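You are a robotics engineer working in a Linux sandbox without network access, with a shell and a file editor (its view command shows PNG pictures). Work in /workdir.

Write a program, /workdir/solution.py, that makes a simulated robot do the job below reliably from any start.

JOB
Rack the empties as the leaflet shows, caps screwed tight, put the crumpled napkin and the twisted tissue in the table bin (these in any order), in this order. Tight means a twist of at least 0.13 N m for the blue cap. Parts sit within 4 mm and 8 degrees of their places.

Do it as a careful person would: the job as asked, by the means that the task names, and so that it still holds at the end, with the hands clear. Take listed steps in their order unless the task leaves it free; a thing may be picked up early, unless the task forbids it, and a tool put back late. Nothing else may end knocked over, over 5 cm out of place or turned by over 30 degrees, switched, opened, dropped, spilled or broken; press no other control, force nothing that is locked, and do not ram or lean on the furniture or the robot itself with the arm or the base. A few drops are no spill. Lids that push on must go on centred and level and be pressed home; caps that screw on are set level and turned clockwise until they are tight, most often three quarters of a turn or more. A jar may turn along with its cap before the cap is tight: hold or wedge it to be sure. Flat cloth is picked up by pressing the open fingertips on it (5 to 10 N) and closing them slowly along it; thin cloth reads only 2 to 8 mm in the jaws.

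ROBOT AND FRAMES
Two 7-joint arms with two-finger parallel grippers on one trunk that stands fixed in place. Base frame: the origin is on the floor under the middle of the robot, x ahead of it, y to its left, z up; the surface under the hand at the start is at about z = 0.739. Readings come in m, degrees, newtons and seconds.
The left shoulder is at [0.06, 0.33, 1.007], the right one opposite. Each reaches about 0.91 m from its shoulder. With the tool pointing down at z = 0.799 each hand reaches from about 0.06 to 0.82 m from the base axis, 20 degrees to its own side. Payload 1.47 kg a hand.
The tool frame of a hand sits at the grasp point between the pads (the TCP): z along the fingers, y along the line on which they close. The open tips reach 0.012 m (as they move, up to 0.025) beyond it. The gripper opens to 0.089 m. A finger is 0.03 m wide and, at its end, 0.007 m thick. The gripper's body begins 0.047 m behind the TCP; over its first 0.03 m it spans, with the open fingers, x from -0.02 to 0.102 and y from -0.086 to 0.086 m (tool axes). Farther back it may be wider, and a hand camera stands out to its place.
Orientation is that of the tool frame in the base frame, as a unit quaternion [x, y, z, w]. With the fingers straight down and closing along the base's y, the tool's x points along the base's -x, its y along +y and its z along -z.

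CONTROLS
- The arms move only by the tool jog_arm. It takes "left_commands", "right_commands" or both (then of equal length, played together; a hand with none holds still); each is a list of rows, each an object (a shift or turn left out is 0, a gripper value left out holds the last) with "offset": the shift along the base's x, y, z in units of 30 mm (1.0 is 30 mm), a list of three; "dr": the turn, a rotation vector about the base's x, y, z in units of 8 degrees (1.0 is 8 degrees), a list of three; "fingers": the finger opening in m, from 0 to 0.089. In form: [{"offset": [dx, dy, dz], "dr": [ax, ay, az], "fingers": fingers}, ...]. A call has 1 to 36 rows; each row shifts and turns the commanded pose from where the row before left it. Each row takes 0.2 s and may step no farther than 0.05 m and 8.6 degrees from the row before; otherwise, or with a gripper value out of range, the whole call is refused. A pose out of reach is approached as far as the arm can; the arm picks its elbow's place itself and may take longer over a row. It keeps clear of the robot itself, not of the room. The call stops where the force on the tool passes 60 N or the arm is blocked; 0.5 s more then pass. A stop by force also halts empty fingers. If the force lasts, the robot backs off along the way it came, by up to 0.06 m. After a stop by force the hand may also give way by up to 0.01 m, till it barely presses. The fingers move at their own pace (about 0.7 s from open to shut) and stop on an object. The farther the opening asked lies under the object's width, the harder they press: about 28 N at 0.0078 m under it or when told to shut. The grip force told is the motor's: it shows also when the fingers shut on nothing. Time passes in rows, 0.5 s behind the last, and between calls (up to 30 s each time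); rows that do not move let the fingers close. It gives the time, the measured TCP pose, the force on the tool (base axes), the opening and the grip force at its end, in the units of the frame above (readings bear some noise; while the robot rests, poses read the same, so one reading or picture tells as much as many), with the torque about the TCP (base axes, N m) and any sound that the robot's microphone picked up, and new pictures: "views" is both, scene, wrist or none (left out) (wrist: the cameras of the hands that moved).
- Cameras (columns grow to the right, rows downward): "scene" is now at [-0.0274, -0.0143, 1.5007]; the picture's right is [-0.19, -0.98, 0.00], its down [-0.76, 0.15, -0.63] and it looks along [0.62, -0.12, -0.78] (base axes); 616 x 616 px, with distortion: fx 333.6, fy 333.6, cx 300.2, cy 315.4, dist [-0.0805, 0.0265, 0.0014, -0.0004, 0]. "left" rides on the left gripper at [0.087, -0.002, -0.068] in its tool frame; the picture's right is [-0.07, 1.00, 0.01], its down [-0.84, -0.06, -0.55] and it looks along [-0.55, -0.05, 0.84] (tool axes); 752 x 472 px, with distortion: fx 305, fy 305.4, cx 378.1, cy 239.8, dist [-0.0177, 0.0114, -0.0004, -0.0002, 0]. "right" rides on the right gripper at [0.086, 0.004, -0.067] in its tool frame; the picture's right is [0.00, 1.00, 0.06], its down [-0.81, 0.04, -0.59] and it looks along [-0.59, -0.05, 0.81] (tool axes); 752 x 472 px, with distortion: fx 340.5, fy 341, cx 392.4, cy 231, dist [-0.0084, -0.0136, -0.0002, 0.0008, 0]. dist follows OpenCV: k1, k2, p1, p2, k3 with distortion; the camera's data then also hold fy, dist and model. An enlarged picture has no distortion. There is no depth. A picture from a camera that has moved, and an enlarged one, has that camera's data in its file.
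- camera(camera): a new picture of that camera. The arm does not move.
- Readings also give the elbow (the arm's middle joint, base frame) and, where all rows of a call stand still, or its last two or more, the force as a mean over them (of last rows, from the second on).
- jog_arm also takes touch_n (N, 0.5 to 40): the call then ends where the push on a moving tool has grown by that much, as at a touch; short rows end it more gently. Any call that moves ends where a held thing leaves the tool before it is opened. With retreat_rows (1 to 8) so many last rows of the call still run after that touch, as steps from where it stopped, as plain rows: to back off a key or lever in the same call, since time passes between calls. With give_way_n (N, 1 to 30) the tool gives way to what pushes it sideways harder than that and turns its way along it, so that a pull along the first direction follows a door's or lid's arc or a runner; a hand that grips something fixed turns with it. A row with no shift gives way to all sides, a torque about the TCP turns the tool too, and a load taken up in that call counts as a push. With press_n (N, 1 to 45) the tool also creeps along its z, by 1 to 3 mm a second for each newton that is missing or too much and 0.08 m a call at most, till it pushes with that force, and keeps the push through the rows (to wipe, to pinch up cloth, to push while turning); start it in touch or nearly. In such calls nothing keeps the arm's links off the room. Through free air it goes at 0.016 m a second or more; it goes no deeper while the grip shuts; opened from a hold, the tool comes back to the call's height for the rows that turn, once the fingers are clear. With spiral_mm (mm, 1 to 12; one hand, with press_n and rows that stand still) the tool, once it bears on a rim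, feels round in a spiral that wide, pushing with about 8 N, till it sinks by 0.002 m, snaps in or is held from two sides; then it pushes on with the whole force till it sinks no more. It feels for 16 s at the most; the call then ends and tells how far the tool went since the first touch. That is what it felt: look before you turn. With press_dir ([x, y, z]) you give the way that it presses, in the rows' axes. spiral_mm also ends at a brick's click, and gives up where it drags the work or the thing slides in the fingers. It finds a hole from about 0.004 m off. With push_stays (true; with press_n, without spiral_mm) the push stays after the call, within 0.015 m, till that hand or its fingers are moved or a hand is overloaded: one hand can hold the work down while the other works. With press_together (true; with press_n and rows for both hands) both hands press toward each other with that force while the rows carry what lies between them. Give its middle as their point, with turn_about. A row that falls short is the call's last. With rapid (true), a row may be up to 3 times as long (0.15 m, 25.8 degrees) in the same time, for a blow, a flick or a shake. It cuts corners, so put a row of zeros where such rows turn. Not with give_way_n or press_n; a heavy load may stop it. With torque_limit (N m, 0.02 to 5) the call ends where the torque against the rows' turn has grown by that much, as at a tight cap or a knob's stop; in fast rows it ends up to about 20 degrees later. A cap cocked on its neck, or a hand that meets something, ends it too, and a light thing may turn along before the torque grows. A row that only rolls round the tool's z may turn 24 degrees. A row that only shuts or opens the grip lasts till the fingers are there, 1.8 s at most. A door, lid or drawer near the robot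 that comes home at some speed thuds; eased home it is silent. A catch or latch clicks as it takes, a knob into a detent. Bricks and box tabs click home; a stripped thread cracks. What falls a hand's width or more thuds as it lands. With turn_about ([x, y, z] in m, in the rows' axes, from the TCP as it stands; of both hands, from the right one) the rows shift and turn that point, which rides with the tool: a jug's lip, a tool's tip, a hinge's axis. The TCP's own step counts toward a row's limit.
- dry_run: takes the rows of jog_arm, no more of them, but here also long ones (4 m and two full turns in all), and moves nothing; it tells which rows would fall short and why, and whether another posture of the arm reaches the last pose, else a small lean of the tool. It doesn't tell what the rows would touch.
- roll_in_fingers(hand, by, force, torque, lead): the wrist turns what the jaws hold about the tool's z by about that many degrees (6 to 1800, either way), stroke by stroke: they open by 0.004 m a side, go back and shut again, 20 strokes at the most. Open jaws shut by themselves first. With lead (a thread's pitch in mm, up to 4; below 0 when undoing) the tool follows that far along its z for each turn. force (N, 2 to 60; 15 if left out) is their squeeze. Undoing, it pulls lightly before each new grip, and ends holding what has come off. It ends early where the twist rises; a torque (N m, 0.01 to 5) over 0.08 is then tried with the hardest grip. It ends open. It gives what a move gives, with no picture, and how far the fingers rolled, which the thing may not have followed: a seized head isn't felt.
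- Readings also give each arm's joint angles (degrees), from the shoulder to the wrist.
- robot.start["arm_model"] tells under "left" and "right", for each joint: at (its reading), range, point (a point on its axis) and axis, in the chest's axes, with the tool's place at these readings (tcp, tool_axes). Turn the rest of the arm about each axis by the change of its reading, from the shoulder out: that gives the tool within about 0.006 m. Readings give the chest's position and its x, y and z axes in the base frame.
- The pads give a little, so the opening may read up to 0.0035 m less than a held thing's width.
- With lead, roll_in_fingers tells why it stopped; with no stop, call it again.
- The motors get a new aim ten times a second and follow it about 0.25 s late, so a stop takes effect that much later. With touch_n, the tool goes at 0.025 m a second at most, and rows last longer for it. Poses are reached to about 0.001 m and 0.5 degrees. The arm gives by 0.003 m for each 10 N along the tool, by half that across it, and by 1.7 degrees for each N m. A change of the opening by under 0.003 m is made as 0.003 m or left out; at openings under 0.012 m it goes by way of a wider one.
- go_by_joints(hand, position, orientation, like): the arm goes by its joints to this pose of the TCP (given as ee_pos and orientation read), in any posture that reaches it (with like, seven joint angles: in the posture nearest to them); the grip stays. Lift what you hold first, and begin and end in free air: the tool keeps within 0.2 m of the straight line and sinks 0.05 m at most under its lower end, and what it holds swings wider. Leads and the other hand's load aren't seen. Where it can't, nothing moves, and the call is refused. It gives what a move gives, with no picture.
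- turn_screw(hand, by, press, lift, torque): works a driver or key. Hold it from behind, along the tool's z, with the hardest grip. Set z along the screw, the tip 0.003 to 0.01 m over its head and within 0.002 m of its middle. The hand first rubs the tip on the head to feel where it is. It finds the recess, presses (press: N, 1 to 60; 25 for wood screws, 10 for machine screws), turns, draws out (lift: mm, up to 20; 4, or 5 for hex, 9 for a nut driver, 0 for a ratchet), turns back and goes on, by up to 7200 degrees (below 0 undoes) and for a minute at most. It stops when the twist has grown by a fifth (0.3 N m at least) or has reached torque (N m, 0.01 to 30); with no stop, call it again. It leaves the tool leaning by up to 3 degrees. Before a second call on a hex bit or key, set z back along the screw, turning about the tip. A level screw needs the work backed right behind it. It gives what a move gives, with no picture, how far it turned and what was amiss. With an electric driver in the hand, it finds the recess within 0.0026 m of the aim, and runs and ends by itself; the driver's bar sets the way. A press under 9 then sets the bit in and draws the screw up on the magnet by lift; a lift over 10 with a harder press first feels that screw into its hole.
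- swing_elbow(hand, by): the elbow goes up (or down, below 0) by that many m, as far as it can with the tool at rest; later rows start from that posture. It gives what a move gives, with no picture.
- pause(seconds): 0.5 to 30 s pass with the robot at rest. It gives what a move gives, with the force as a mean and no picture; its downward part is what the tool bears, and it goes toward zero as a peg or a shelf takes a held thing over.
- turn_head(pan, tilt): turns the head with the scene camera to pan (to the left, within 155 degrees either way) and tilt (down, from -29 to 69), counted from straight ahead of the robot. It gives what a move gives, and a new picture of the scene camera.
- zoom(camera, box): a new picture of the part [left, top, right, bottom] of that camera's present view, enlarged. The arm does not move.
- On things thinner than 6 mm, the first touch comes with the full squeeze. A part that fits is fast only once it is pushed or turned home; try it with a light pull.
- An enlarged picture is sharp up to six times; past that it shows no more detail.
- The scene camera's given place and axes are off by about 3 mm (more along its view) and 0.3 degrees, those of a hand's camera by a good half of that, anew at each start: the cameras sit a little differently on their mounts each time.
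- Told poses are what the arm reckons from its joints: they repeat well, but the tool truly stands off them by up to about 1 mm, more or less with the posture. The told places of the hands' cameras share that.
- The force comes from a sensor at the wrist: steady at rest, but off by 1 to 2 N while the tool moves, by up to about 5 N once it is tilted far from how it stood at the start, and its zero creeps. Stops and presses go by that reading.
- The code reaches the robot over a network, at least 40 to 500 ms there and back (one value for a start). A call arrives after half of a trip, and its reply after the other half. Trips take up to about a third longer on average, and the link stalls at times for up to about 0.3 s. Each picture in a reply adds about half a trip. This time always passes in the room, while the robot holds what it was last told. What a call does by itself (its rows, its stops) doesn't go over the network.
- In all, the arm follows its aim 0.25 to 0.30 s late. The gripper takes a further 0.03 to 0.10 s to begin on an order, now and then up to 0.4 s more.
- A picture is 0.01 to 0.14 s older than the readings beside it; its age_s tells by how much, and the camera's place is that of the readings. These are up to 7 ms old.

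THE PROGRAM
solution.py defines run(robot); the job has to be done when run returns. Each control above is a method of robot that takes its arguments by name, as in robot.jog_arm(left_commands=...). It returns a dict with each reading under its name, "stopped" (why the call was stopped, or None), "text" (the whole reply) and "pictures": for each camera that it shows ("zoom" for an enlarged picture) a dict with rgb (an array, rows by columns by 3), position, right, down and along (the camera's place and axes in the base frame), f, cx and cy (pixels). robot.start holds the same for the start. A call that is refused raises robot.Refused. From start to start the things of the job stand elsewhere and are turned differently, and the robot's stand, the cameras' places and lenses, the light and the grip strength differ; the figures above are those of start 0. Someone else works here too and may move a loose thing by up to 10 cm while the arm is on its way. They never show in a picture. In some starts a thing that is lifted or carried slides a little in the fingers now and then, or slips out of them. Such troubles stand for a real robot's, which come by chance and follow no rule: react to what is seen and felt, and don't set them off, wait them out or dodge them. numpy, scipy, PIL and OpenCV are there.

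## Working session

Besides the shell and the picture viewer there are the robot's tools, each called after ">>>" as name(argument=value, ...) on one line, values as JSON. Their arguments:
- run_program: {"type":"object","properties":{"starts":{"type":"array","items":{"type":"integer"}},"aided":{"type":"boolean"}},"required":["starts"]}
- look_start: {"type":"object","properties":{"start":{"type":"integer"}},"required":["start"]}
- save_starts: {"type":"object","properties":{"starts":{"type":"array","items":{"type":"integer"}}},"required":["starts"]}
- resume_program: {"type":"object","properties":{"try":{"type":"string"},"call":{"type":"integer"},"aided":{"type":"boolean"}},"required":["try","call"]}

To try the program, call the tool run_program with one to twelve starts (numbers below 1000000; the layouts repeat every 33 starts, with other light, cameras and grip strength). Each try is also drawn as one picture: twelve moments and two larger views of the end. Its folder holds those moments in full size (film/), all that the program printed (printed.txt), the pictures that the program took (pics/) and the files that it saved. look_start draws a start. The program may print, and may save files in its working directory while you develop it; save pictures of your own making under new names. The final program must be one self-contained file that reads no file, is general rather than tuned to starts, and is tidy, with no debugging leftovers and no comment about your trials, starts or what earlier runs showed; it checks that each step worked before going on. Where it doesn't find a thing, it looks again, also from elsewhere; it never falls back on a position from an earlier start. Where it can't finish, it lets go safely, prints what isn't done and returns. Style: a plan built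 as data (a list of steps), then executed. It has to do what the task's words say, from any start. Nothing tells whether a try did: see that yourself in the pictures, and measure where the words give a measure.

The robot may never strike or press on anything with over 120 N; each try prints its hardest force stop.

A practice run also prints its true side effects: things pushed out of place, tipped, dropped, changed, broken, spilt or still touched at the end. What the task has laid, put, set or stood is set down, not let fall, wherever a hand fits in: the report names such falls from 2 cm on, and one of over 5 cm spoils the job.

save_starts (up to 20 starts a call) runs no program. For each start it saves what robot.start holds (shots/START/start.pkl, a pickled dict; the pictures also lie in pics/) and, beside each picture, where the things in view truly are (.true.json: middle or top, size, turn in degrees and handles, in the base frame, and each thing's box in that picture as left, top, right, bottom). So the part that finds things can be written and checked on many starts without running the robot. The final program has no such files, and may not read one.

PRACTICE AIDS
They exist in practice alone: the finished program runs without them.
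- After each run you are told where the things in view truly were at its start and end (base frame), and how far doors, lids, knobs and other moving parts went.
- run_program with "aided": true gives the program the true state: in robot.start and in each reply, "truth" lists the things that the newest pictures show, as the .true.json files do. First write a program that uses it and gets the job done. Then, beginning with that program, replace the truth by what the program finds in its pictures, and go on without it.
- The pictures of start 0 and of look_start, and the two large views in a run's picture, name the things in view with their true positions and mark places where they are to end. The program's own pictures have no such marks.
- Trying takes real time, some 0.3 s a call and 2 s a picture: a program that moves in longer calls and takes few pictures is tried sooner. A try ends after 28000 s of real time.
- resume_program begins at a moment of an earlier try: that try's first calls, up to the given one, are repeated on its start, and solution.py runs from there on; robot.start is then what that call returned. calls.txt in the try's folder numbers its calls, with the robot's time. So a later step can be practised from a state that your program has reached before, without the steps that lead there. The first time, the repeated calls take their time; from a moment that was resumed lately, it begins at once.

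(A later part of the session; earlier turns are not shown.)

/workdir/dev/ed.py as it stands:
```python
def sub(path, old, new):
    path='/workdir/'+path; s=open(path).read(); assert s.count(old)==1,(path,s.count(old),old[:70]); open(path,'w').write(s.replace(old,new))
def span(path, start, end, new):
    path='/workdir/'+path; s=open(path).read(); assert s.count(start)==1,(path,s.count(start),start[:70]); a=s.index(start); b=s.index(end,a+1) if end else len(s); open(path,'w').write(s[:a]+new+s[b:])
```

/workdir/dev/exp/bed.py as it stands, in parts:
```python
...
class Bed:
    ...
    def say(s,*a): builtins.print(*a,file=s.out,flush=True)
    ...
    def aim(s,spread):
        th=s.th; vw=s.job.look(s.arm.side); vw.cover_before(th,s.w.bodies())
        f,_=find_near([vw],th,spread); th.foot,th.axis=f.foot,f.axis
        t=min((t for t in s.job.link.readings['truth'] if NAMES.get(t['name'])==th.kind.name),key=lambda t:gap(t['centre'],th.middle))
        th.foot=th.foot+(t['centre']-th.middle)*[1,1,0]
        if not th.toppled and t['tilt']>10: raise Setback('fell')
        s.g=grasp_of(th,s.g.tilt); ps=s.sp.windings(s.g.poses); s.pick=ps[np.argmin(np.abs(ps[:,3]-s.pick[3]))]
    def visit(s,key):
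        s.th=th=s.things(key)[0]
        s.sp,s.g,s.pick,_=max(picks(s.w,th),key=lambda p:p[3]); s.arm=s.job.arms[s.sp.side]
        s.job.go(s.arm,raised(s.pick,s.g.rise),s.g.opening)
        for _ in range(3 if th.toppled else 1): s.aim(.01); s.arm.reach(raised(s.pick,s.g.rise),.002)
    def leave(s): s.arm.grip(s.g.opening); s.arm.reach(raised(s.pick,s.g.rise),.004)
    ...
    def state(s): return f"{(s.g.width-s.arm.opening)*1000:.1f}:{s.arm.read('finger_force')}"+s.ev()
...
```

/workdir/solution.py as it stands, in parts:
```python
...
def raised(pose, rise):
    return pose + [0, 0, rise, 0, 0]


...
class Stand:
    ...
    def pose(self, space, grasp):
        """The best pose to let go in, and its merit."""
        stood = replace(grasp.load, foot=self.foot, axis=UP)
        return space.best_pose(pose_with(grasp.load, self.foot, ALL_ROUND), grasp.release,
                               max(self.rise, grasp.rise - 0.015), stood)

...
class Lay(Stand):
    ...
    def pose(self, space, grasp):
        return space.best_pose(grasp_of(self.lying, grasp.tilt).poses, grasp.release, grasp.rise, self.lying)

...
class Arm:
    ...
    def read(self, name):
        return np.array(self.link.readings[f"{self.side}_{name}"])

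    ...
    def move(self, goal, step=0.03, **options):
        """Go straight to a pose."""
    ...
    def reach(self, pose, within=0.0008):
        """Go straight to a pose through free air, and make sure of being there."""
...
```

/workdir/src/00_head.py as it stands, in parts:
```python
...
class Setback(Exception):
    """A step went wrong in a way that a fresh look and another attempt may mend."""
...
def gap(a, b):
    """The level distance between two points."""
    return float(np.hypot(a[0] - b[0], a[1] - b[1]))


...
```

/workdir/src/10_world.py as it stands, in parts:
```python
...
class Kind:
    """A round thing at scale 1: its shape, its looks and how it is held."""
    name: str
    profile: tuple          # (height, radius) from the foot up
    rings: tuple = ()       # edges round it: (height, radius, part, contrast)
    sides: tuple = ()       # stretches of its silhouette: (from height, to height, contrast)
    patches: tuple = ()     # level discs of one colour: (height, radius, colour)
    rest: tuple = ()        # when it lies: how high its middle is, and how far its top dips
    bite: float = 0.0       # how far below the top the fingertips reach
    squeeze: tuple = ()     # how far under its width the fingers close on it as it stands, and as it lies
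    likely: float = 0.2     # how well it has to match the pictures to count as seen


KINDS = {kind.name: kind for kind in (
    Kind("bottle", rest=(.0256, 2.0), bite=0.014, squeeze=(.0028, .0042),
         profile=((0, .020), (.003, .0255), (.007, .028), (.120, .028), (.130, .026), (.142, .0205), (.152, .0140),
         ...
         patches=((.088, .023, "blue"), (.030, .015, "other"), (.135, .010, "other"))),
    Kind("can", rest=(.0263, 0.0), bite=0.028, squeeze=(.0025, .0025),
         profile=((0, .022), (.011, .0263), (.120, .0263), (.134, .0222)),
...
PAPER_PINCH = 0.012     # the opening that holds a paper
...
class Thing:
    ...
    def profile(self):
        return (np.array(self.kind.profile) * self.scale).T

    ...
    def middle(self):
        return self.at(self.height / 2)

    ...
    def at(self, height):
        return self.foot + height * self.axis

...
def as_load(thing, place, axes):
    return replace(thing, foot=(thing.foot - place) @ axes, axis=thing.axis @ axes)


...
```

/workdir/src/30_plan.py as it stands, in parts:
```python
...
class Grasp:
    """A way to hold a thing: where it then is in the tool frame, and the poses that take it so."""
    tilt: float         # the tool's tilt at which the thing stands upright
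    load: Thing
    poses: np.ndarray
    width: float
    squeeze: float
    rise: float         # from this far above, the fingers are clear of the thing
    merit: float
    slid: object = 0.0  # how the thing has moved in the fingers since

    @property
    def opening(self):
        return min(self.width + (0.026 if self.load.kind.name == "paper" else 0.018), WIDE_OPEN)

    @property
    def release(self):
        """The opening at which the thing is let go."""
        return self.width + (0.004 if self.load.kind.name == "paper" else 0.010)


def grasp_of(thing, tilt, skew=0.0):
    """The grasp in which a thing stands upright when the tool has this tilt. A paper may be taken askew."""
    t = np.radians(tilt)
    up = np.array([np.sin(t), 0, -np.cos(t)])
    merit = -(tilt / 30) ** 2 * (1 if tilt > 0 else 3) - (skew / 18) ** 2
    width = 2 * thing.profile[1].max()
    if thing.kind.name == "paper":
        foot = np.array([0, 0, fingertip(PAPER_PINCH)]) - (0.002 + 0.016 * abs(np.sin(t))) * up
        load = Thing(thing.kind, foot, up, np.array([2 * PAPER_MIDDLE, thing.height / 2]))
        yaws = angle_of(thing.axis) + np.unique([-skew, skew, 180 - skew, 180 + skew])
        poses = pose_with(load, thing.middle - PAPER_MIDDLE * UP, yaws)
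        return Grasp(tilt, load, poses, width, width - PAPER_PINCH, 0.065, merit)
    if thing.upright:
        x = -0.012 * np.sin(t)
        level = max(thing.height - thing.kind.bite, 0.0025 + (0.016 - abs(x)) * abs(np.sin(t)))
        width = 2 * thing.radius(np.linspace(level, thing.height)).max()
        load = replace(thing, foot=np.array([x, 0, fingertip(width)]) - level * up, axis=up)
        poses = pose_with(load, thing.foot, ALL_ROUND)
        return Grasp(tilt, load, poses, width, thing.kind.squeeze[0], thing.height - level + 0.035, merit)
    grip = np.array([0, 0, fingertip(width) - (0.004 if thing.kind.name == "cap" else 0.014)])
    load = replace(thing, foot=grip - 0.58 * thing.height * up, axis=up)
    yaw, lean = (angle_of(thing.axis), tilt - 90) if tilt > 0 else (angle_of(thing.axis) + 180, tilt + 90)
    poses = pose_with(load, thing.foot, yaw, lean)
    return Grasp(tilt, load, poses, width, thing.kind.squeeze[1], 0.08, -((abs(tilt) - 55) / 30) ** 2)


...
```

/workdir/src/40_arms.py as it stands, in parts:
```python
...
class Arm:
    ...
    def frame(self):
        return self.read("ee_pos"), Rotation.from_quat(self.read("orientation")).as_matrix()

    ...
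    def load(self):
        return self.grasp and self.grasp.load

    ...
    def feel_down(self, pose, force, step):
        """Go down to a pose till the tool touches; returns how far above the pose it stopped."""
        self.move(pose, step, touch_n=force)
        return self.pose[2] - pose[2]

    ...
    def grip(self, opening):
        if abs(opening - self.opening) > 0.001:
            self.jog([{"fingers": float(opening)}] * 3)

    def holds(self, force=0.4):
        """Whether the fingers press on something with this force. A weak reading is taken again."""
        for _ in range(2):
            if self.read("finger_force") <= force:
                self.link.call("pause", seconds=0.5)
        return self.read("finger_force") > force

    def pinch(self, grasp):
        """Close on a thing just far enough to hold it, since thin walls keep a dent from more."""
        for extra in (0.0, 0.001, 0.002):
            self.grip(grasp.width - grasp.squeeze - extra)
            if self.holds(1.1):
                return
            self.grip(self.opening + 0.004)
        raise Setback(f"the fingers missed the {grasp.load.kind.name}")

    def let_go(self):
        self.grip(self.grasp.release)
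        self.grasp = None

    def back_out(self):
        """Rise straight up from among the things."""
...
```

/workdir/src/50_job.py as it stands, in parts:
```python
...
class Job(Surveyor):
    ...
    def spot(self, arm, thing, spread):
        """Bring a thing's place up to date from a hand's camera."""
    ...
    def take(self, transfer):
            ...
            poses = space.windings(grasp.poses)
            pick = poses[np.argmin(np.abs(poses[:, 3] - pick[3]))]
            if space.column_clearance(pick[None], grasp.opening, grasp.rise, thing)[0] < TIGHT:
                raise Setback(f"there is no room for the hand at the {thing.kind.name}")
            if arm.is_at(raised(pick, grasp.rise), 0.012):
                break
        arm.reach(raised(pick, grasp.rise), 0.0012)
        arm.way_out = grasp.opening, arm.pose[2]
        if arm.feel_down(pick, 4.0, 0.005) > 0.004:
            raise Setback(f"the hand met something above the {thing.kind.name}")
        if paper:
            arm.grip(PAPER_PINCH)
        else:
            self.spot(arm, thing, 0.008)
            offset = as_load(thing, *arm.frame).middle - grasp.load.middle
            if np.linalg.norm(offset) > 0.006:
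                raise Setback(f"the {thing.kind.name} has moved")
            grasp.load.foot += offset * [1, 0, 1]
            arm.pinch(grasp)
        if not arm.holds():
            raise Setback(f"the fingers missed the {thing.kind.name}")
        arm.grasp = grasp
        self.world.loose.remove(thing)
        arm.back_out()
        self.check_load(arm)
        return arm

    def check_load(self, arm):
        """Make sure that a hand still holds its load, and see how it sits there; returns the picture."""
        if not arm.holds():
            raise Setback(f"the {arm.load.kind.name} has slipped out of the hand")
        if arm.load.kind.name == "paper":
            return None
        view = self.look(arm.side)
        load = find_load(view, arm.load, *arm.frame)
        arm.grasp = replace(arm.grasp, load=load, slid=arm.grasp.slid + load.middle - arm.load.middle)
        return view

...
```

>>> run_program(starts=[68], aided=true)

```text
start 68: the program ran to its end; ended at 188 s after 147 calls; force stops 0; side effects: none; picture: runs/061_start68/film.png
truly, at the start (base frame, m): drained bottle middle [0.52, -0.308, 0.829], turned -56.0 degrees; drained bottle middle [0.473, -0.455, 0.769], turned 157.0 degrees; drained can middle [0.812, -0.236, 0.81], turned 22.0 degrees; used tumbler middle [0.672, 0.379, 0.787], turned -138.0 degrees; used tumbler middle [0.342, 0.046, 0.787], turned 121.0 degrees; paper cup middle [0.729, -0.249, 0.779], turned -51.0 degrees; blue cap middle [0.424, -0.015, 0.751], turned -180.0 degrees; blue cap middle [0.391, -0.26, 0.751], turned -133.0 degrees; crumpled napkin middle [0.376, 0.287, 0.757]; twisted tissue middle [0.414, 0.168, 0.755]; clearing caddy middle [0.599, -0.078, 0.763], turned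 -111.0 degrees; table bin middle [0.576, 0.194, 0.809], turned 17.0 degrees
truly, at the end (base frame, m): drained bottle middle [0.52, -0.308, 0.829], turned -56.0 degrees; drained bottle middle [0.473, -0.455, 0.769], turned 157.0 degrees; drained can middle [0.812, -0.236, 0.81], turned 22.0 degrees; used tumbler middle [0.673, 0.379, 0.787], turned -139.0 degrees; used tumbler middle [0.342, 0.046, 0.787], turned 121.0 degrees; paper cup middle [0.733, -0.248, 0.779], turned -51.0 degrees; blue cap middle [0.424, -0.015, 0.751], turned -180.0 degrees; blue cap middle [0.391, -0.26, 0.751], turned -133.0 degrees; crumpled napkin middle [0.376, 0.287, 0.757]; twisted tissue middle [0.414, 0.168, 0.755]; clearing caddy middle [0.599, -0.078, 0.763], turned -111.0 degrees; leaflet middle [0.879, 0.054, 0.877], turned -75.0 degrees
```

```bash
cd /workdir; cat $(ls -d runs/* | tail -1)/out.txt
```

```text
sweep 0.0>0.1:0.0 0.3>0.1:0.0 0.6>0.1:0.0 0.9>0.6:0.9 1.2>0.6:2.3 1.5>0.6:2.9 1.8>0.8:18.7 2.1>0.8:18.8 2.4>0.8:18.4 2.7>0.6:18.4 3.0>0.6:19.4
one row 0.6:18.6 0.6:19.0 deeper 0.6:22.1 open to 4 0.6:17.1
overshoot 0.8:17.2 0.8:16.8
overshoot 0.8:16.5 0.8:16.8
touch_n 0.8:18.3 0.8:18.7
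give 0.8:19.1 0.8:19.1
cup 3 0.7:0.0L/3.1:1.2 2.8:1.0/2.8:1.3 2.8:0.1L/2.8:1.2 2.8:0.1L/2.8:0.8 3.1:1.1/3.1:1.7
cup 5 3.9:2.5/3.9:2.0 4.3:2.4/3.9:2.6 4.3:2.9/4.3:2.3 4.3:2.9/4.3:3.1 4.3:2.9/4.3:3.0
cup 7 5.5:4.4/5.5:3.9 5.1:3.9/5.1:3.9 5.5:4.3/5.5:4.4 5.1:3.6/5.1:3.6 5.5:4.2/5.5:4.3
cup 9 6.7:6.4/6.7:6.7 6.7:5.6/6.7:6.1 6.3:5.8/6.3:6.0 6.7:6.2/6.7:6.4 6.7:5.3/6.3:6.0
cup 12 8.3:9.4/8.3:9.2 8.8:8.9/8.8:9.8 8.3:9.6/8.3:9.6 8.3:8.8/8.3:8.9 8.3:9.1/8.3:9.6
```

```bash
cd /workdir; cat > dev/exp/ly.py <<'E'
def run(robot):
    b=Bed(robot); b.visit('lying'); arm=b.arm; R=b.rows
    for d in (3.5,3.5,4.5,4.5,4.5,5.5,5.5):
        arm.reach(raised(b.pick,.04),.002); b.aim(.006); arm.reach(raised(b.pick,.04),.0012); a=R(d,d); f0=arm.read('ft_force')
        st=arm.move(b.pick,.003,touch_n=16); f=(arm.read('ft_force')-f0).round(0); z=(arm.pose[2]-b.pick[2])*1000; c=b.state()
        arm.move(raised(b.pick,.05)); e=b.state(); arm.move(raised(b.pick,.002),.008); g=b.state(); R(-18)
        b.say(d,a,f,f'z{z:.0f}',c,e,g)
    arm.reach(raised(b.pick,.06),.002); b.aim(.006)
    p=b.pick+[*(b.th.axis*b.th.height*(.42+.004)),0,0]; p[2]=b.pick[2]+.001
    arm.reach(raised(p,.06),.002); b.g=replace(b.g,width=.0269*b.s); R(-18); arm.move(p,.005,touch_n=4)
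    b.say('neck',*[(R(3,3),R(-18))[0] for _ in range(8)])
    arm.reach(raised(p,.06),.002); b.aim(.01); R(-18); arm.reach(raised(b.pick,.06),.002); arm.move(b.pick,.006)
    b.say('body',*[(R(5,5),R(-18))[0] for _ in range(6)]); b.leave()
E
cat src/*.py dev/exp/bed.py dev/exp/ly.py > solution.py
```

```text
(no output)
```

>>> run_program(starts=[68], aided=true)

```text
start 68: the program ran to its end; ended at 158 s after 114 calls; force stops 0; side effects: clr bottle broken; picture: runs/062_start68/film.png
truly, at the start (base frame, m): drained bottle middle [0.52, -0.308, 0.829], turned -56.0 degrees; drained bottle middle [0.473, -0.455, 0.769], turned 157.0 degrees; drained can middle [0.812, -0.236, 0.81], turned 22.0 degrees; used tumbler middle [0.672, 0.379, 0.787], turned -138.0 degrees; used tumbler middle [0.342, 0.046, 0.787], turned 121.0 degrees; paper cup middle [0.729, -0.249, 0.779], turned -51.0 degrees; blue cap middle [0.424, -0.015, 0.751], turned -180.0 degrees; blue cap middle [0.391, -0.26, 0.751], turned -133.0 degrees; crumpled napkin middle [0.376, 0.287, 0.757]; twisted tissue middle [0.414, 0.168, 0.755]; clearing caddy middle [0.599, -0.078, 0.763], turned -111.0 degrees; table bin middle [0.576, 0.194, 0.809], turned 17.0 degrees
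truly, at the end (base frame, m): drained bottle middle [0.412, -0.363, 0.769], turned -53.0 degrees; drained bottle middle [0.479, -0.466, 0.768], turned 164.0 degrees; drained can middle [0.812, -0.236, 0.81], turned 22.0 degrees; used tumbler middle [0.672, 0.379, 0.787], turned -138.0 degrees; used tumbler middle [0.342, 0.046, 0.787], turned 121.0 degrees; paper cup middle [0.729, -0.249, 0.779], turned -51.0 degrees; blue cap middle [0.424, -0.015, 0.751], turned -180.0 degrees; blue cap middle [0.384, -0.252, 0.751], turned -132.0 degrees; crumpled napkin middle [0.376, 0.287, 0.757]; twisted tissue middle [0.414, 0.168, 0.755]; clearing caddy middle [0.599, -0.078, 0.763], turned -111.0 degrees
```

```bash
cd /workdir; cat $(ls -d runs/* | tail -1)/out.txt
```

```text
3.5 3.7:0.1 [ 1. -0.  2.] z1 3.3:2.0 3.3:1.2 3.3:0.7
3.5 3.3:0.0 [ 0. -0.  1.] z0 2.9:1.2 2.9:1.1 2.9:0.7
4.5 4.9:0.0 [0. 0. 2.] z-0 4.1:2.5 4.1:1.7 4.1:1.7
4.5 4.5:0.0 [ 1. -0.  2.] z-0 3.3:2.6 3.3:2.6 3.3:2.2
4.5 4.5:0.2 [2. 0. 2.] z2 3.7:2.7 3.7:2.1 3.7:1.6
5.5 6.1:0.2 [ 1. -1.  4.] z3 4.5:3.8 4.9:2.4 4.9:2.7
5.5 5.3:0.0 [-0.  0. -0.] z14 5.3:1.8 4.5:2.4 4.9:1.8L
neck 1.9:2.9 1.9:2.4 1.9:3.0 1.9:2.9 1.9:2.8 1.9:3.0 1.9:2.8 1.9:3.1
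body 4.5:1.4 5.8:0.1CL 5.8:0.1 5.8:0.0 5.8:0.0 5.8:0.1
```

```bash
cd /workdir; cat dev/ed.py; sed -n 1,60p src/15_hand.py; grep -n "def pose_with" -A14 src/30_plan.py; cat runs/037_start66/printed.txt
```

```text
def sub(path, old, new):
    path='/workdir/'+path; s=open(path).read(); assert s.count(old)==1,(path,s.count(old),old[:70]); open(path,'w').write(s.replace(old,new))
def span(path, start, end, new):
    path='/workdir/'+path; s=open(path).read(); assert s.count(start)==1,(path,s.count(start),start[:70]); a=s.index(start); b=s.index(end,a+1) if end else len(s); open(path,'w').write(s[:a]+new+s[b:])
# ---------------------------------------------------------------------------------------------
# The shape and reach of the arms
# ---------------------------------------------------------------------------------------------

SHOULDER = {"left": np.array([0.06, 0.33, 1.007]), "right": np.array([0.06, -0.33, 1.007])}
WIDE_OPEN = 0.088
FINGER_LINK = 0.055


def splay(opening):
    """The angle, in radians, of the links that carry the fingers."""
    return np.arcsin((opening / 2 - 0.0088) / FINGER_LINK)


def fingertip(opening):
    """How far the fingertips reach beyond the TCP."""
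    return FINGER_LINK * np.cos(splay(opening)) - 0.0293


def hand_parts(opening):
    """Convex parts of a hand in its tool frame, each a stack of sections (z, x from, x to, y from, y to)."""
    tip, pad, knee = fingertip(opening), opening / 2, splay(opening) + 0.47
    knee_y, knee_z = FINGER_LINK * np.sin(knee) + 0.036, FINGER_LINK * np.cos(knee) - 0.089
    finger = [
        [(tip, -.016, .016, pad, pad + .007), (tip - .015, -.016, .016, pad, pad + .014),
         (tip - .055, -.016, .016, pad, pad + .020)],
        [(tip - .042, -.010, .010, pad + .005, pad + .020), (knee_z, -.010, .010, pad, knee_y),
         (-.095, -.010, .010, .020, .052)],
    ]
    body = [
        [(-.047, -.023, .023, -.030, .030), (-.075, -.026, .026, -.052, .052), (-.140, -.037, .037, -.052, .052)],
        [(-.062, .070, .113, -.020, .020), (-.110, .070, .113, -.020, .020), (-.140, .030, .050, -.020, .020)],
        [(-.092, -.058, -.030, -.020, .020), (-.126, -.058, -.030, -.020, .020)],
        [(-.140, -.042, .042, -.042, .042), (-.300, -.045, .045, -.045, .045)],
    ]
    mirrored = [[(z, x0, x1, -y1, -y0) for z, x0, x1, y0, y1 in part] for part in finger]
    return [np.array(part) for part in (finger[0], mirrored[0], finger[1], mirrored[1], *body)]


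def corners_of(part):
    return np.array([(x, y, z) for z, x0, x1, y0, y1 in part for x in (x0, x1) for y in (y0, y1)])


def surface_of(part):
    """Points all over a part, the closer together the nearer it is to the fingertips."""
    step = 0.011 if part[0, 0] > -0.1 else 0.03

    def spread(a, b):
        return np.linspace(a, b, int(abs(b - a) / step) + 2)

    levels = np.unique(np.concatenate([spread(a, b) for a, b in zip(part[:, 0], part[1:, 0])]))
    points = []
    for z in levels:
        x0, x1, y0, y1 = (np.interp(-z, -part[:, 0], side) for side in part.T[1:])
        points += [(x, y, z) for x in spread(x0, x1) for y in spread(y0, y1)
                   if z == levels[-1] or x in (x0, x1) or y in (y0, y1)]
    return np.array(points)


@lru_cache(maxsize=None)
178:def pose_with(load, foot, yaws, tilt=None):
179-    """The poses that bring a load's foot to a point, one for each yaw; the load upright unless a tilt is given."""
180-    yaws = np.atleast_1d(yaws)
181-    if tilt is None:
182-        tilt = np.degrees(np.arctan2(load.axis[0], -load.axis[2]))
183-    return np.column_stack([foot - tool_axes(yaws, tilt) @ load.foot, yaws, np.full(len(yaws), tilt)])
184-
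185-
186-@dataclass
187-class Grasp:
188-    """A way to hold a thing: where it then is in the tool frame, and the poses that take it so."""
189-    tilt: float         # the tool's tilt at which the thing stands upright
190-    load: Thing
191-    poses: np.ndarray
192-    width: float
Done: get bearings
Done: free the hemmed in
Done: rack bottle (back left)
rack bottle (back middle): stopped in row 3 (right hand): the held thing left the tool; the commanded pose is now the measured one
rack bottle (back middle): stopped in row 3 (right hand): the held thing left the tool; the commanded pose is now the measured one
Done: rack bottle (back middle)
Done: screw on cap (back left)
Done: screw on cap (back middle)
Done: rack can (back right)
Done: rack glass (front left)
rack glass (front middle): the glass is not where it was
Done: rack glass (front middle)
rack cup (front right): stopped in row 6 (left hand): the held thing left the tool; the commanded pose is now the measured one
rack cup (front right): not all things are to be seen
rack cup (front right): not all things are to be seen
Done: rack cup (front right)
Done: throw away paper
Done: throw away paper
Done: look it over
```

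```bash
cd /workdir/dev; python - <<'E'
from ed import *
sub('src/10_world.py','''    likely: float = 0.2 ''','''    frail: tuple = (False, False)   # whether closing jaws may crush it where it is held as it stands, and as it lies
    likely: float = 0.2 ''')
sub('src/10_world.py','bite=0.014, squeeze=(.0028, .0042),','bite=0.014, squeeze=(.004, .0045), frail=(False, True),')
sub('src/10_world.py','squeeze=(.0025, .0025),','squeeze=(.0017, .0017), frail=(True, True),')
sub('src/30_plan.py','''    slid: object = 0.0 ''','''    wedge: float = 0.0  # the fingers close this far above the pose, and then slide down over the thing
    slid: object = 0.0 ''')
sub('src/30_plan.py','''    width = 2 * thing.profile[1].max()
    if thing.kind.name == "paper":''','''    width, wedge = 2 * thing.profile[1].max(), 0.034 * thing.kind.frail[thing.toppled]
    if thing.kind.name == "paper":''')
sub('src/30_plan.py','thing.height - level + 0.035, merit)','thing.height - level + 0.035, merit, wedge)')
sub('src/30_plan.py','-((abs(tilt) - 55) / 30) ** 2)','-((abs(tilt) - 55) / 30) ** 2, wedge)')
span('src/40_arms.py','    def pinch(self, grasp):','    def let_go','''    def pinch(self, grasp):
        """Take hold of a thing just firmly enough, since thin walls keep a dent from more."""
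        start, squeeze = self.pose, grasp.squeeze
        for _ in range(3):
            self.grip(grasp.width - squeeze)
            jammed = grasp.wedge and self.feel_down(raised(start, -grasp.wedge), 12.0, 0.003) > 0.008
            if not jammed and self.holds(1.1):
                return
            squeeze += -0.001 if jammed else 0.001
            self.grip(self.opening + 0.005)
            self.reach(start, 0.002)
        raise Setback(f"the fingers missed the {grasp.load.kind.name}")

''')
span('src/50_job.py','        if arm.feel_down(pick, 4.0, 0.005) > 0.004:\n            raise Setback(f"the hand met something above the {thing','        if not arm.holds():\n            raise Setback(f"the fingers missed','''        if arm.feel_down(raised(pick, grasp.wedge), 4.0, 0.005) > 0.004:
            raise Setback(f"the hand met something above the {thing.kind.name}")
        if paper:
            arm.grip(PAPER_PINCH)
        else:
            self.close_on(arm, thing, grasp)
''')
sub('src/50_job.py','''    def check_load(self, arm):''','''    def close_on(self, arm, thing, grasp):
        """Take hold of a round thing after a last look at it, and note where it then is between the pads."""
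        before = thing.middle
        self.spot(arm, thing, 0.008)
        if gap(before, thing.middle) > 0.006:
            raise Setback(f"the {thing.kind.name} has moved")
        if grasp.wedge:
            across = as_load(thing, *arm.frame).at(0.58 * thing.height)[1] * arm.frame[1][:, 1]
            arm.reach(arm.pose + [*across, 0, 0])
        arm.pinch(grasp)
        grasp.load.foot += (as_load(thing, *arm.frame).middle - grasp.load.middle) * [1, 0, 1]

    def check_load(self, arm):''')
E
grep -n "toppled" ../src/10_world.py | head -3; ls ../runs/037_start66/pics | grep png | tail -62 | tr '\n' ' '; cat m.py
```

```text
99:    def toppled(self):
449_zoom.png 450_left.png 451_zoom.png 452_right.png 453_zoom.png 464_right.png 466_right.png 469_right.png 476_right.png 482_right.png 494_left.png 497_left.png 501_left.png 518_scene.png 519_zoom.png 520_zoom.png 521_zoom.png 522_left.png 523_zoom.png 524_right.png 525_zoom.png 530_right.png 542_left.png 545_left.png 548_left.png 551_left.png 559_right.png 562_right.png 565_right.png 568_right.png 571_scene.png 572_zoom.png 573_zoom.png 574_zoom.png 575_left.png 576_zoom.png 577_right.png 578_zoom.png 582_right.png 590_scene.png 591_zoom.png 592_zoom.png 593_zoom.png 594_left.png 595_zoom.png 596_right.png 597_zoom.png 601_right.png 610_left.png 618_left.png 626_left.png 631_left.png 638_left.png 645_left.png 654_scene.png 655_zoom.png 656_zoom.png 657_zoom.png 658_left.png 659_zoom.png 660_right.png 661_zoom.png #!/usr/bin/env python3
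# montage: m.py out cols width files...
import sys,cv2,numpy as np,os
out,cols,w=sys.argv[1],int(sys.argv[2]),int(sys.argv[3]); fs=sys.argv[4:]
ims=[]
for f in fs:
    im=cv2.imread(f); im=cv2.resize(im,(w,int(im.shape[0]*w/im.shape[1])),interpolation=cv2.INTER_AREA if im.shape[1]>w else cv2.INTER_CUBIC)
    cv2.putText(im,os.path.basename(f)[:-4],(3,14),0,0.45,(0,255,255),1); ims.append(im)
rows=[]
for i in range(0,len(ims),cols):
    r=ims[i:i+cols]; h=max(x.shape[0] for x in r)
    r=[np.pad(x,((0,h-x.shape[0]),(0,0),(0,0))) for x in r]+[np.zeros((h,w,3),np.uint8)]*(cols-len(r))
    rows.append(np.hstack(r))
cv2.imwrite(out,np.vstack(rows))
```

```bash
cd /workdir/dev; python - <<'E'
from ed import *
sub('src/50_job.py','.at(0.58 * thing.height)[1]','.middle[1]')
E
P=../runs/037_start66/pics; python m.py ../out/a.png 3 520 $P/494_left.png $P/497_left.png $P/501_left.png $P/520_zoom.png $P/582_right.png $P/601_right.png
```

```text
(no output)
```

View /workdir/out/a.png

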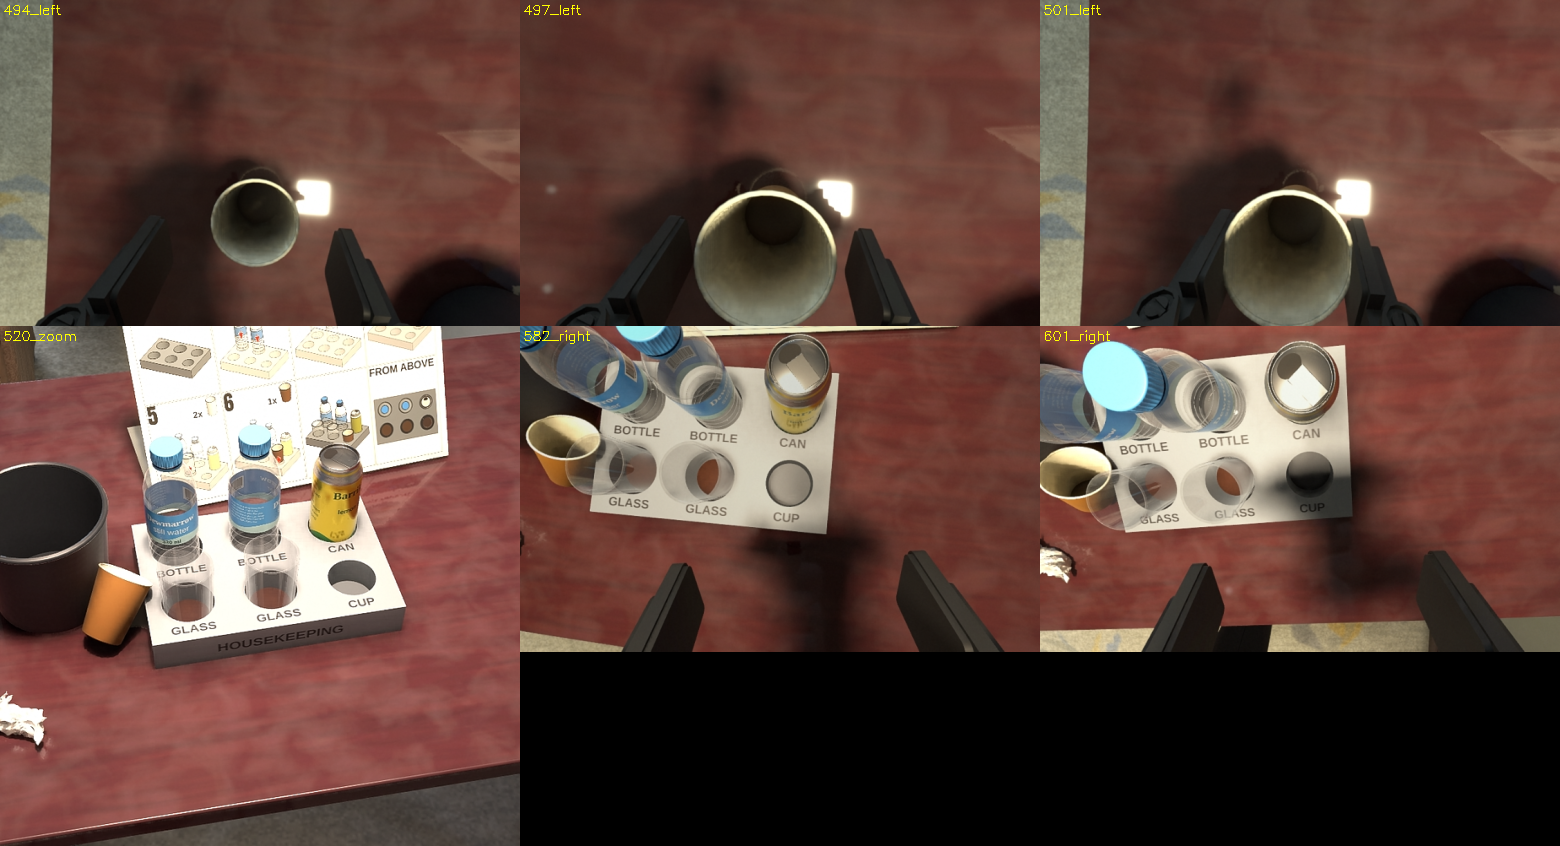

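```bash
cd /workdir; cat src/20_view.py; cat dev/rep.py; cat runs/037_start66/pics/601_right.json | tr -d '\n ' | cut -c1-600
```

```text
# ---------------------------------------------------------------------------------------------
# Pictures
# ---------------------------------------------------------------------------------------------

@dataclass
class Camera:
    """What has been learnt about a camera: how it sits on its mount, and how it renders colours."""
    doubt: np.ndarray       # how far the told place may be off, in metres and radians
    mount: np.ndarray = field(default_factory=lambda: np.zeros(6))
    wood: np.ndarray = None
    white: np.ndarray = field(default_factory=lambda: np.zeros(2))


class View:
    """A picture together with its camera's place and lens."""

    def __init__(self, camera, picture, robot_parts=()):
        self.camera = camera
        self.log = np.log(cv2.GaussianBlur(picture["rgb"].astype(np.float32), (0, 0), 0.7) + 6.0)
        speckle = np.abs(cv2.Laplacian(self.log, -1)).mean(-1)
        self.grain = cv2.medianBlur(cv2.convertScaleAbs(speckle, alpha=500), 21) / np.float32(500)
        self.told = (np.array(picture["position"], float),
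                     np.array([picture[k] for k in ("right", "down", "along")], float))
        self.focal = np.array([picture["f"], picture.get("fy", picture["f"])], float)
        self.centre = np.array([picture["cx"], picture["cy"]], float)
        self.dist = np.array(picture.get("dist", np.zeros(5)), float)
        self.size = np.array(self.log.shape[1::-1])
        self.robot_parts = robot_parts
        self.colours = None
        self.cover([])

    @property
    def origin(self):
        return self.told[0] + self.camera.mount[:3] @ self.told[1]

    @property
    def axes(self):
        return cv2.Rodrigues(self.camera.mount[3:])[0] @ self.told[1]

    @property
    def tint(self):
        """How red and how blue each pixel is against its green, whatever its brightness."""
        return self.log[..., ::2] - self.log[..., 1:2]

    def project(self, points):
        """Pixels of points; what lies behind or far beside the camera lands outside the picture."""
        p = (points - self.origin) @ self.axes.T
        xy = p[..., :2] / np.maximum(p[..., 2:], 1e-3)
        xy /= np.maximum(np.abs(xy).max(-1, keepdims=True) / 20, 1)
        if self.dist.any():
            k1, k2, p1, p2, k3 = self.dist
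            x, y = np.moveaxis(np.clip(xy, -1.6, 1.6), -1, 0)
            r2 = np.minimum(x * x + y * y, 2.4)
            xy = xy * (1 + r2 * (k1 + r2 * (k2 + r2 * k3)))[..., None] + np.stack(
                [2 * p1 * x * y + p2 * (r2 + 2 * x * x), p1 * (r2 + 2 * y * y) + 2 * p2 * x * y], axis=-1)
        return xy * self.focal + self.centre

    def sharpness(self, point):
        """Pixels per metre at a point."""
        return self.focal[0] / max((point - self.origin) @ self.axes[2], 0.03)

    def cover(self, bodies):
        """From now on, leave out the pixels that show the robot or one of these bodies."""
        self.hidden = np.zeros(self.log.shape[:2], np.uint8)
        for points in [*self.robot_parts, *(body.skin() for body in bodies)]:
            points = points[(points - self.origin) @ self.axes[2] > 0.005]
            if len(points) > 2:
                cv2.fillConvexPoly(self.hidden, cv2.convexHull(np.round(self.project(points)).astype(np.int32)), 1)
        self.hidden = cv2.dilate(self.hidden, np.ones((5, 5), np.uint8))
        self.hidden[[0, 1, -2, -1]] = self.hidden[:, [0, 1, -2, -1]] = 1

    def cover_before(self, body, bodies):
        """Cover those of the bodies that stand between the camera and this one."""
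        rays = self.origin + np.linspace(0.2, 0.96, 48)[:, None, None] * (body.skin()[::3] - self.origin)
        self.cover([other for other in bodies if other is not body and other.distance(rays).min() < 0.003])

    def cells(self, pixels):
        """The rows and columns of pixels, and which of them are not covered."""
        u, v = np.moveaxis(np.clip(pixels + 0.5, 0, self.size - 1).astype(int), -1, 0)
        return (v, u), self.hidden[v, u] == 0

    def box_round(self, points):
        """The box for zoom() that shows these points, in the picture's own proportions."""
        pixels = np.clip(self.project(points), 0, self.size)
        low, high = pixels.min(0), pixels.max(0)
        half = self.size / 2 * np.clip(np.max((high - low) / self.size), 1 / 6, 1.0)
        middle = np.clip((low + high) / 2, half, self.size - half)
        return [int(round(v)) for v in (*(middle - half), *(middle + half))]

    def colour(self, name):
        """How much each pixel has of a named colour, from 0 to 1."""
        if self.colours is None:
            off = self.tint - self.camera.wood
            wood = (np.abs(off).max(-1) < 0.1) & (self.hidden == 0)
            light = self.log[..., 1] - (np.median(self.log[..., 1][wood]) if wood.sum() > 500 else 4.0)
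            blue = ramp((self.tint - self.camera.white) @ [-1, 1], 0.05, 0.35)
            grey = ramp(-off[..., 0], 0.15, 0.35)
            pale = ramp(light, 0.35, 0.8) * ramp(-off[..., 0], 0.1, 0.25) * (1 - blue)
            glare = (light > 0.9) & (cv2.morphologyEx(light, cv2.MORPH_GRADIENT, np.ones((5, 5))) < 0.03)
            self.colours = {
                "blue": blue,
                "yellow": ramp(-off[..., 1], 0.35, 0.75),
                "amber": ramp(-off[..., 1], 0.05, 0.22) * ramp(light, 0.0, 0.2),
                "pale": pale,
                "crumpled": pale * (1 - 0.42 * ndimage.maximum_filter(glare, 13)),
                "dark": ramp(-light, -0.5, 0.2) * grey,
                "other": ramp(-off[..., 0], 0.05, 0.16) * ramp(light, -0.15, 0.1),
            }
        return self.colours[name]

    def trace(self, body, reach):
        """A body's edges in this picture: pixels, normals, which can be seen, and how strong an edge of the
        right contrast there is at each whole pixel up to this reach to both sides."""
        points, directions, contrasts, facing = body.outline(self.origin)
        pixels = self.project(points)
        normals = unit(self.project(points + 1e-3 * directions) - pixels)[..., ::-1] * [1, -1]
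        cells, shown = self.cells(pixels)
        probes = np.concatenate(np.broadcast_arrays(pixels, normals, contrasts), -1, dtype=np.float32).reshape(-1, 3, 2)
        strength = np.vstack([self.edges(*batch.swapaxes(0, 1), reach)
                              for batch in np.array_split(probes, len(probes) // 20000 + 1)]).reshape(*shown.shape, -1)
        noise = 1.5 * self.grain[cells][..., None]
        return pixels, normals, facing & shown, np.sqrt(np.maximum(strength ** 2 - noise ** 2, 0))

    def edges(self, pixels, normals, contrasts, reach):
        """The strength of steps and ridges along a short line through each pixel."""
        line = pixels[:, None] + np.arange(-reach - 2, reach + 3, dtype=np.float32)[:, None] * normals[:, None]
        values = cv2.remap(self.log, line, None, cv2.INTER_LINEAR, borderMode=cv2.BORDER_REPLICATE)
        step = values[:, 3:-1] - values[:, 1:-3]
        ridge = values[:, 2:-2] - (values[:, 4:] + values[:, :-4]) / 2
        light = np.exp(values[..., 1] - values[..., 1].max(-1, keepdims=True))
        signed = contrasts[:, :1] * (light[:, 3:-1] - light[:, 1:-3]) + contrasts[:, 1:] * (step[..., 2] - step[..., 0])
        return np.where(contrasts.any(-1, keepdims=True), np.maximum(signed, 0),
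                        np.sqrt(np.mean(step ** 2 + ridge ** 2, axis=-1)))


def ramp(value, low, high):
    return np.clip((value - low) / (high - low), 0, 1)


def colour_share(views, colour, points):
    """The mean of a colour over the last axis of points, held down where little of them is seen."""
    total, seen = 0.0, 0.3 * points.shape[-2]
    for view in views:
        cells, shown = view.cells(view.project(points))
        total, seen = total + (view.colour(colour)[cells] * shown).sum(-1), seen + shown.sum(-1)
    return total / seen


def edge_share(views, body, slack):
    """How much of a body's outline lies on edges, within a slack; and how much of it is seen at all."""
    total, seen = 0.0, 0.0
    for view in views:
        middle = body.outline(view.origin)[0].reshape(-1, 3).mean(0)
        *_, shown, strength = view.trace(body, int(slack * view.sharpness(middle) + 0.5))
        total, seen = total + (ramp(strength.max(-1), 0.04, 0.16) * shown).mean(-1), seen + shown.mean(-1)
    return total / (seen + 0.1), seen


def plainest(views, poses, slack):
    """The index of that one of a body's many poses for which its edges speak most."""
    share, seen = edge_share(views, poses, slack)
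    return np.argmax((share - 0.3) * seen)


def snap(build, start, doubt, views, reaches):
    """Adjust figures, each within about its doubt, till the body built from them lies on the pictures' edges."""
    start, doubt = np.asarray(start, float), np.asarray(doubt, float)
    scaled = np.zeros(len(start))
    for reach in reaches:
        body, matches = build(start + scaled * doubt), []
        for view in views:
            span = int(reach * view.sharpness(body.skin().mean(0))) + 2
            pixels, normals, shown, strength = view.trace(body, span)
            if shown.sum() < 5:
                continue
            peak = 1 + np.argmax((strength * np.exp(-(np.arange(-span, span + 1) / span) ** 2))[:, 1:-1], axis=1)
            before, at, after = (strength[np.arange(len(peak)), peak + k] for k in (-1, 0, 1))
            offset = peak - span + np.clip((after - before) / (2 * np.maximum(2 * at - before - after, 1e-6)), -1, 1)
            weight = shown * ramp(at, 0.03, 0.16) / (0.25 * span)
            matches.append((view, dot(pixels, normals) + offset, normals, weight))

        def misfit(figures):
            trial = build(start + figures * doubt)
            errors = [weight * (dot(view.project(trial.outline(view.origin)[0]), normals) - target)
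                      for view, target, normals, weight in matches]
            errors = np.concatenate([np.zeros(0), *errors])
            return np.concatenate([0.5 * np.sign(errors) * np.sqrt(np.log1p(errors ** 2)), figures])

        scaled = least_squares(misfit, scaled, diff_step=None, xtol=1e-3, ftol=1e-4, max_nfev=12).x
    return build(start + scaled * doubt)


from vis import *
import pickle,glob,os
from dataclasses import replace
from hooks import NAMES,mm,ps
def rundir(r): return sorted(glob.glob(f'/workdir/runs/{r}*'),key=len)[0]
class Recs(dict):
    def __missing__(s,n): return s[max(k for k in s if k<=n)]
import functools
@functools.lru_cache(None)
def recs(r):
    d=rundir(r); R=pickle.load(open(d+'/recs.pkl','rb'))
    if not os.path.exists(d+'/keep'): os.system(f'mkdir {d}/keep; ln {d}/pics/*.png {d}/keep/ 2>/dev/null || cp {d}/pics/*.png {d}/keep/')
    P=sorted((p for p in glob.glob(d+'/keep/*.png') if not os.path.basename(p).startswith('000')),key=lambda p:int(os.path.basename(p).split('_')[0]))
    assert len(P)==len(R),(len(P),len(R))
    for x,p in zip(R,P): x['file']=p; x['run']=os.path.basename(d)
    return Recs({x['n']:x for x in R})
T=lambda t:t and S.Thing(S.KINDS[t[0]],*t[1:])
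def arms_of(x):
    link=type('L',(),{})(); link.readings=x['readings']
    return {h:S.Arm(link,h) for h in S.SIDES}
def view(x,cam=None):
    p=dict(x['pic']); p['rgb']=cv2.imread(x['file'])[:,:,::-1]
    return S.View(cam or S.Camera(**x['camera']),p,[q for a in arms_of(x).values() for q in a.parts(x['cam'])])
def world(x):
    return S.World(S.Table(*x['table']),x['caddy'] and S.Caddy(*x['caddy']),x['leaflet'] and S.Leaflet(*x['leaflet']),T(x['bin']),[T(t) for t in x['loose']],[S.PLAN[i] for i in x['done']])
def true_thing(x,name,near,s=None):
    c=[t for t in x['truth'] or [] if t['name'] in NAMES[name] and 'centre' in t]
    t=min(c,key=lambda t:np.linalg.norm(np.array(t['centre'])-near),default=None)
    if not t or np.linalg.norm(np.array(t['centre'])-near)>.04: return None
    th=S.Thing(S.KINDS[name],np.zeros(3),S.UP,np.full(2,s or x['caddy'][2])); th.foot=np.array(t['centre'])-th.middle; th.t=t
    return th
def show(items,out='/workdir/out/a.png',cols=2,width=752):
    ims=[]
    for lab,im in items:
        im=cv2.resize(im,(width,int(im.shape[0]*width/im.shape[1])),interpolation=cv2.INTER_AREA if im.shape[1]>width else cv2.INTER_LINEAR); cv2.putText(im,str(lab),(3,14),0,.5,(0,255,255)); ims.append(im)
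    H=max(i.shape[0] for i in ims); ims=[np.pad(i,((0,H-i.shape[0]),(0,0),(0,0))) for i in ims]; ims+=[ims[0]*0]*(-len(ims)%cols)
    cv2.imwrite(out,np.vstack([np.hstack(ims[i:i+cols]) for i in range(0,len(ims),cols)]))
def crop(v,bodies,size=480,gam=.7,pad=25,dots=True):
    px=np.clip(np.vstack([v.project(b.skin()) for b in bodies]),0,v.size); c=(px.min(0)+px.max(0))/2; h=(px.max(0)-px.min(0)).max()/2+pad; k=size/2/h
    im=(255*(np.clip(np.exp(v.log)-6,0,255)/255)**gam).astype(np.uint8)[:,:,::-1].copy()
    im=cv2.warpAffine(im,np.array([[k,0,size/2-k*c[0]],[0,k,size/2-k*c[1]]]),(size,size),flags=cv2.INTER_CUBIC)
    for b,col in zip(bodies,((0,255,0),(255,0,255),(0,255,255))):
        if not dots: break
        if getattr(b,'kind',None) and not b.kind.rings: cv2.polylines(im,[cv2.convexHull(((v.project(b.skin())-c)*k+size/2).astype(np.int32))],True,col,1); continue
        p,n,sh,_=v.trace(b,0)
        for q in p[sh]: cv2.circle(im,tuple(np.round((q-c)*k+size/2).astype(int).tolist()),1,col,-1)
    return im
if __name__=='__main__':
    R=recs(sys.argv[1]); items=[]
    for n in sys.argv[2:]:
        x=R[int(n)]; v=view(x); w=world(x); a=arms_of(x)
        items.append((n,draw(v,w.bodies()+[S.carried(T(l),*a[h].frame) for h,l in x['loads'].items() if l])))
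    show(items,cols=2 if len(items)<5 else 3,width=752 if len(items)<5 else 600)
def survey_views(r,n):
    R=recs(r); ks=[k for k in R if k<=n][-8:]; xs=[R[k] for k in ks]; later=[x for k,x in R.items() if k>n]
    vs=[view(x) for x in xs]; return [v for v,x in zip(vs,xs) if x['zoom']]+[v for v,x in zip(vs,xs) if not x['zoom']][1:], world(xs[-1]), xs
{"position":[0.6616,-0.2513,1.0477],"right":[-0.0741,-0.9964,-0.041],"down":[-0.9759,0.064,0.209],"along":[-0.2056,0.0555,-0.9771],"f":354.5,"cx":372.2,"cy":223.6,"fy":353.8,"dist":[0.0049,-0.0037,-0.0004,-0.0008,0],"model":"radial","age_s":0.044}
```

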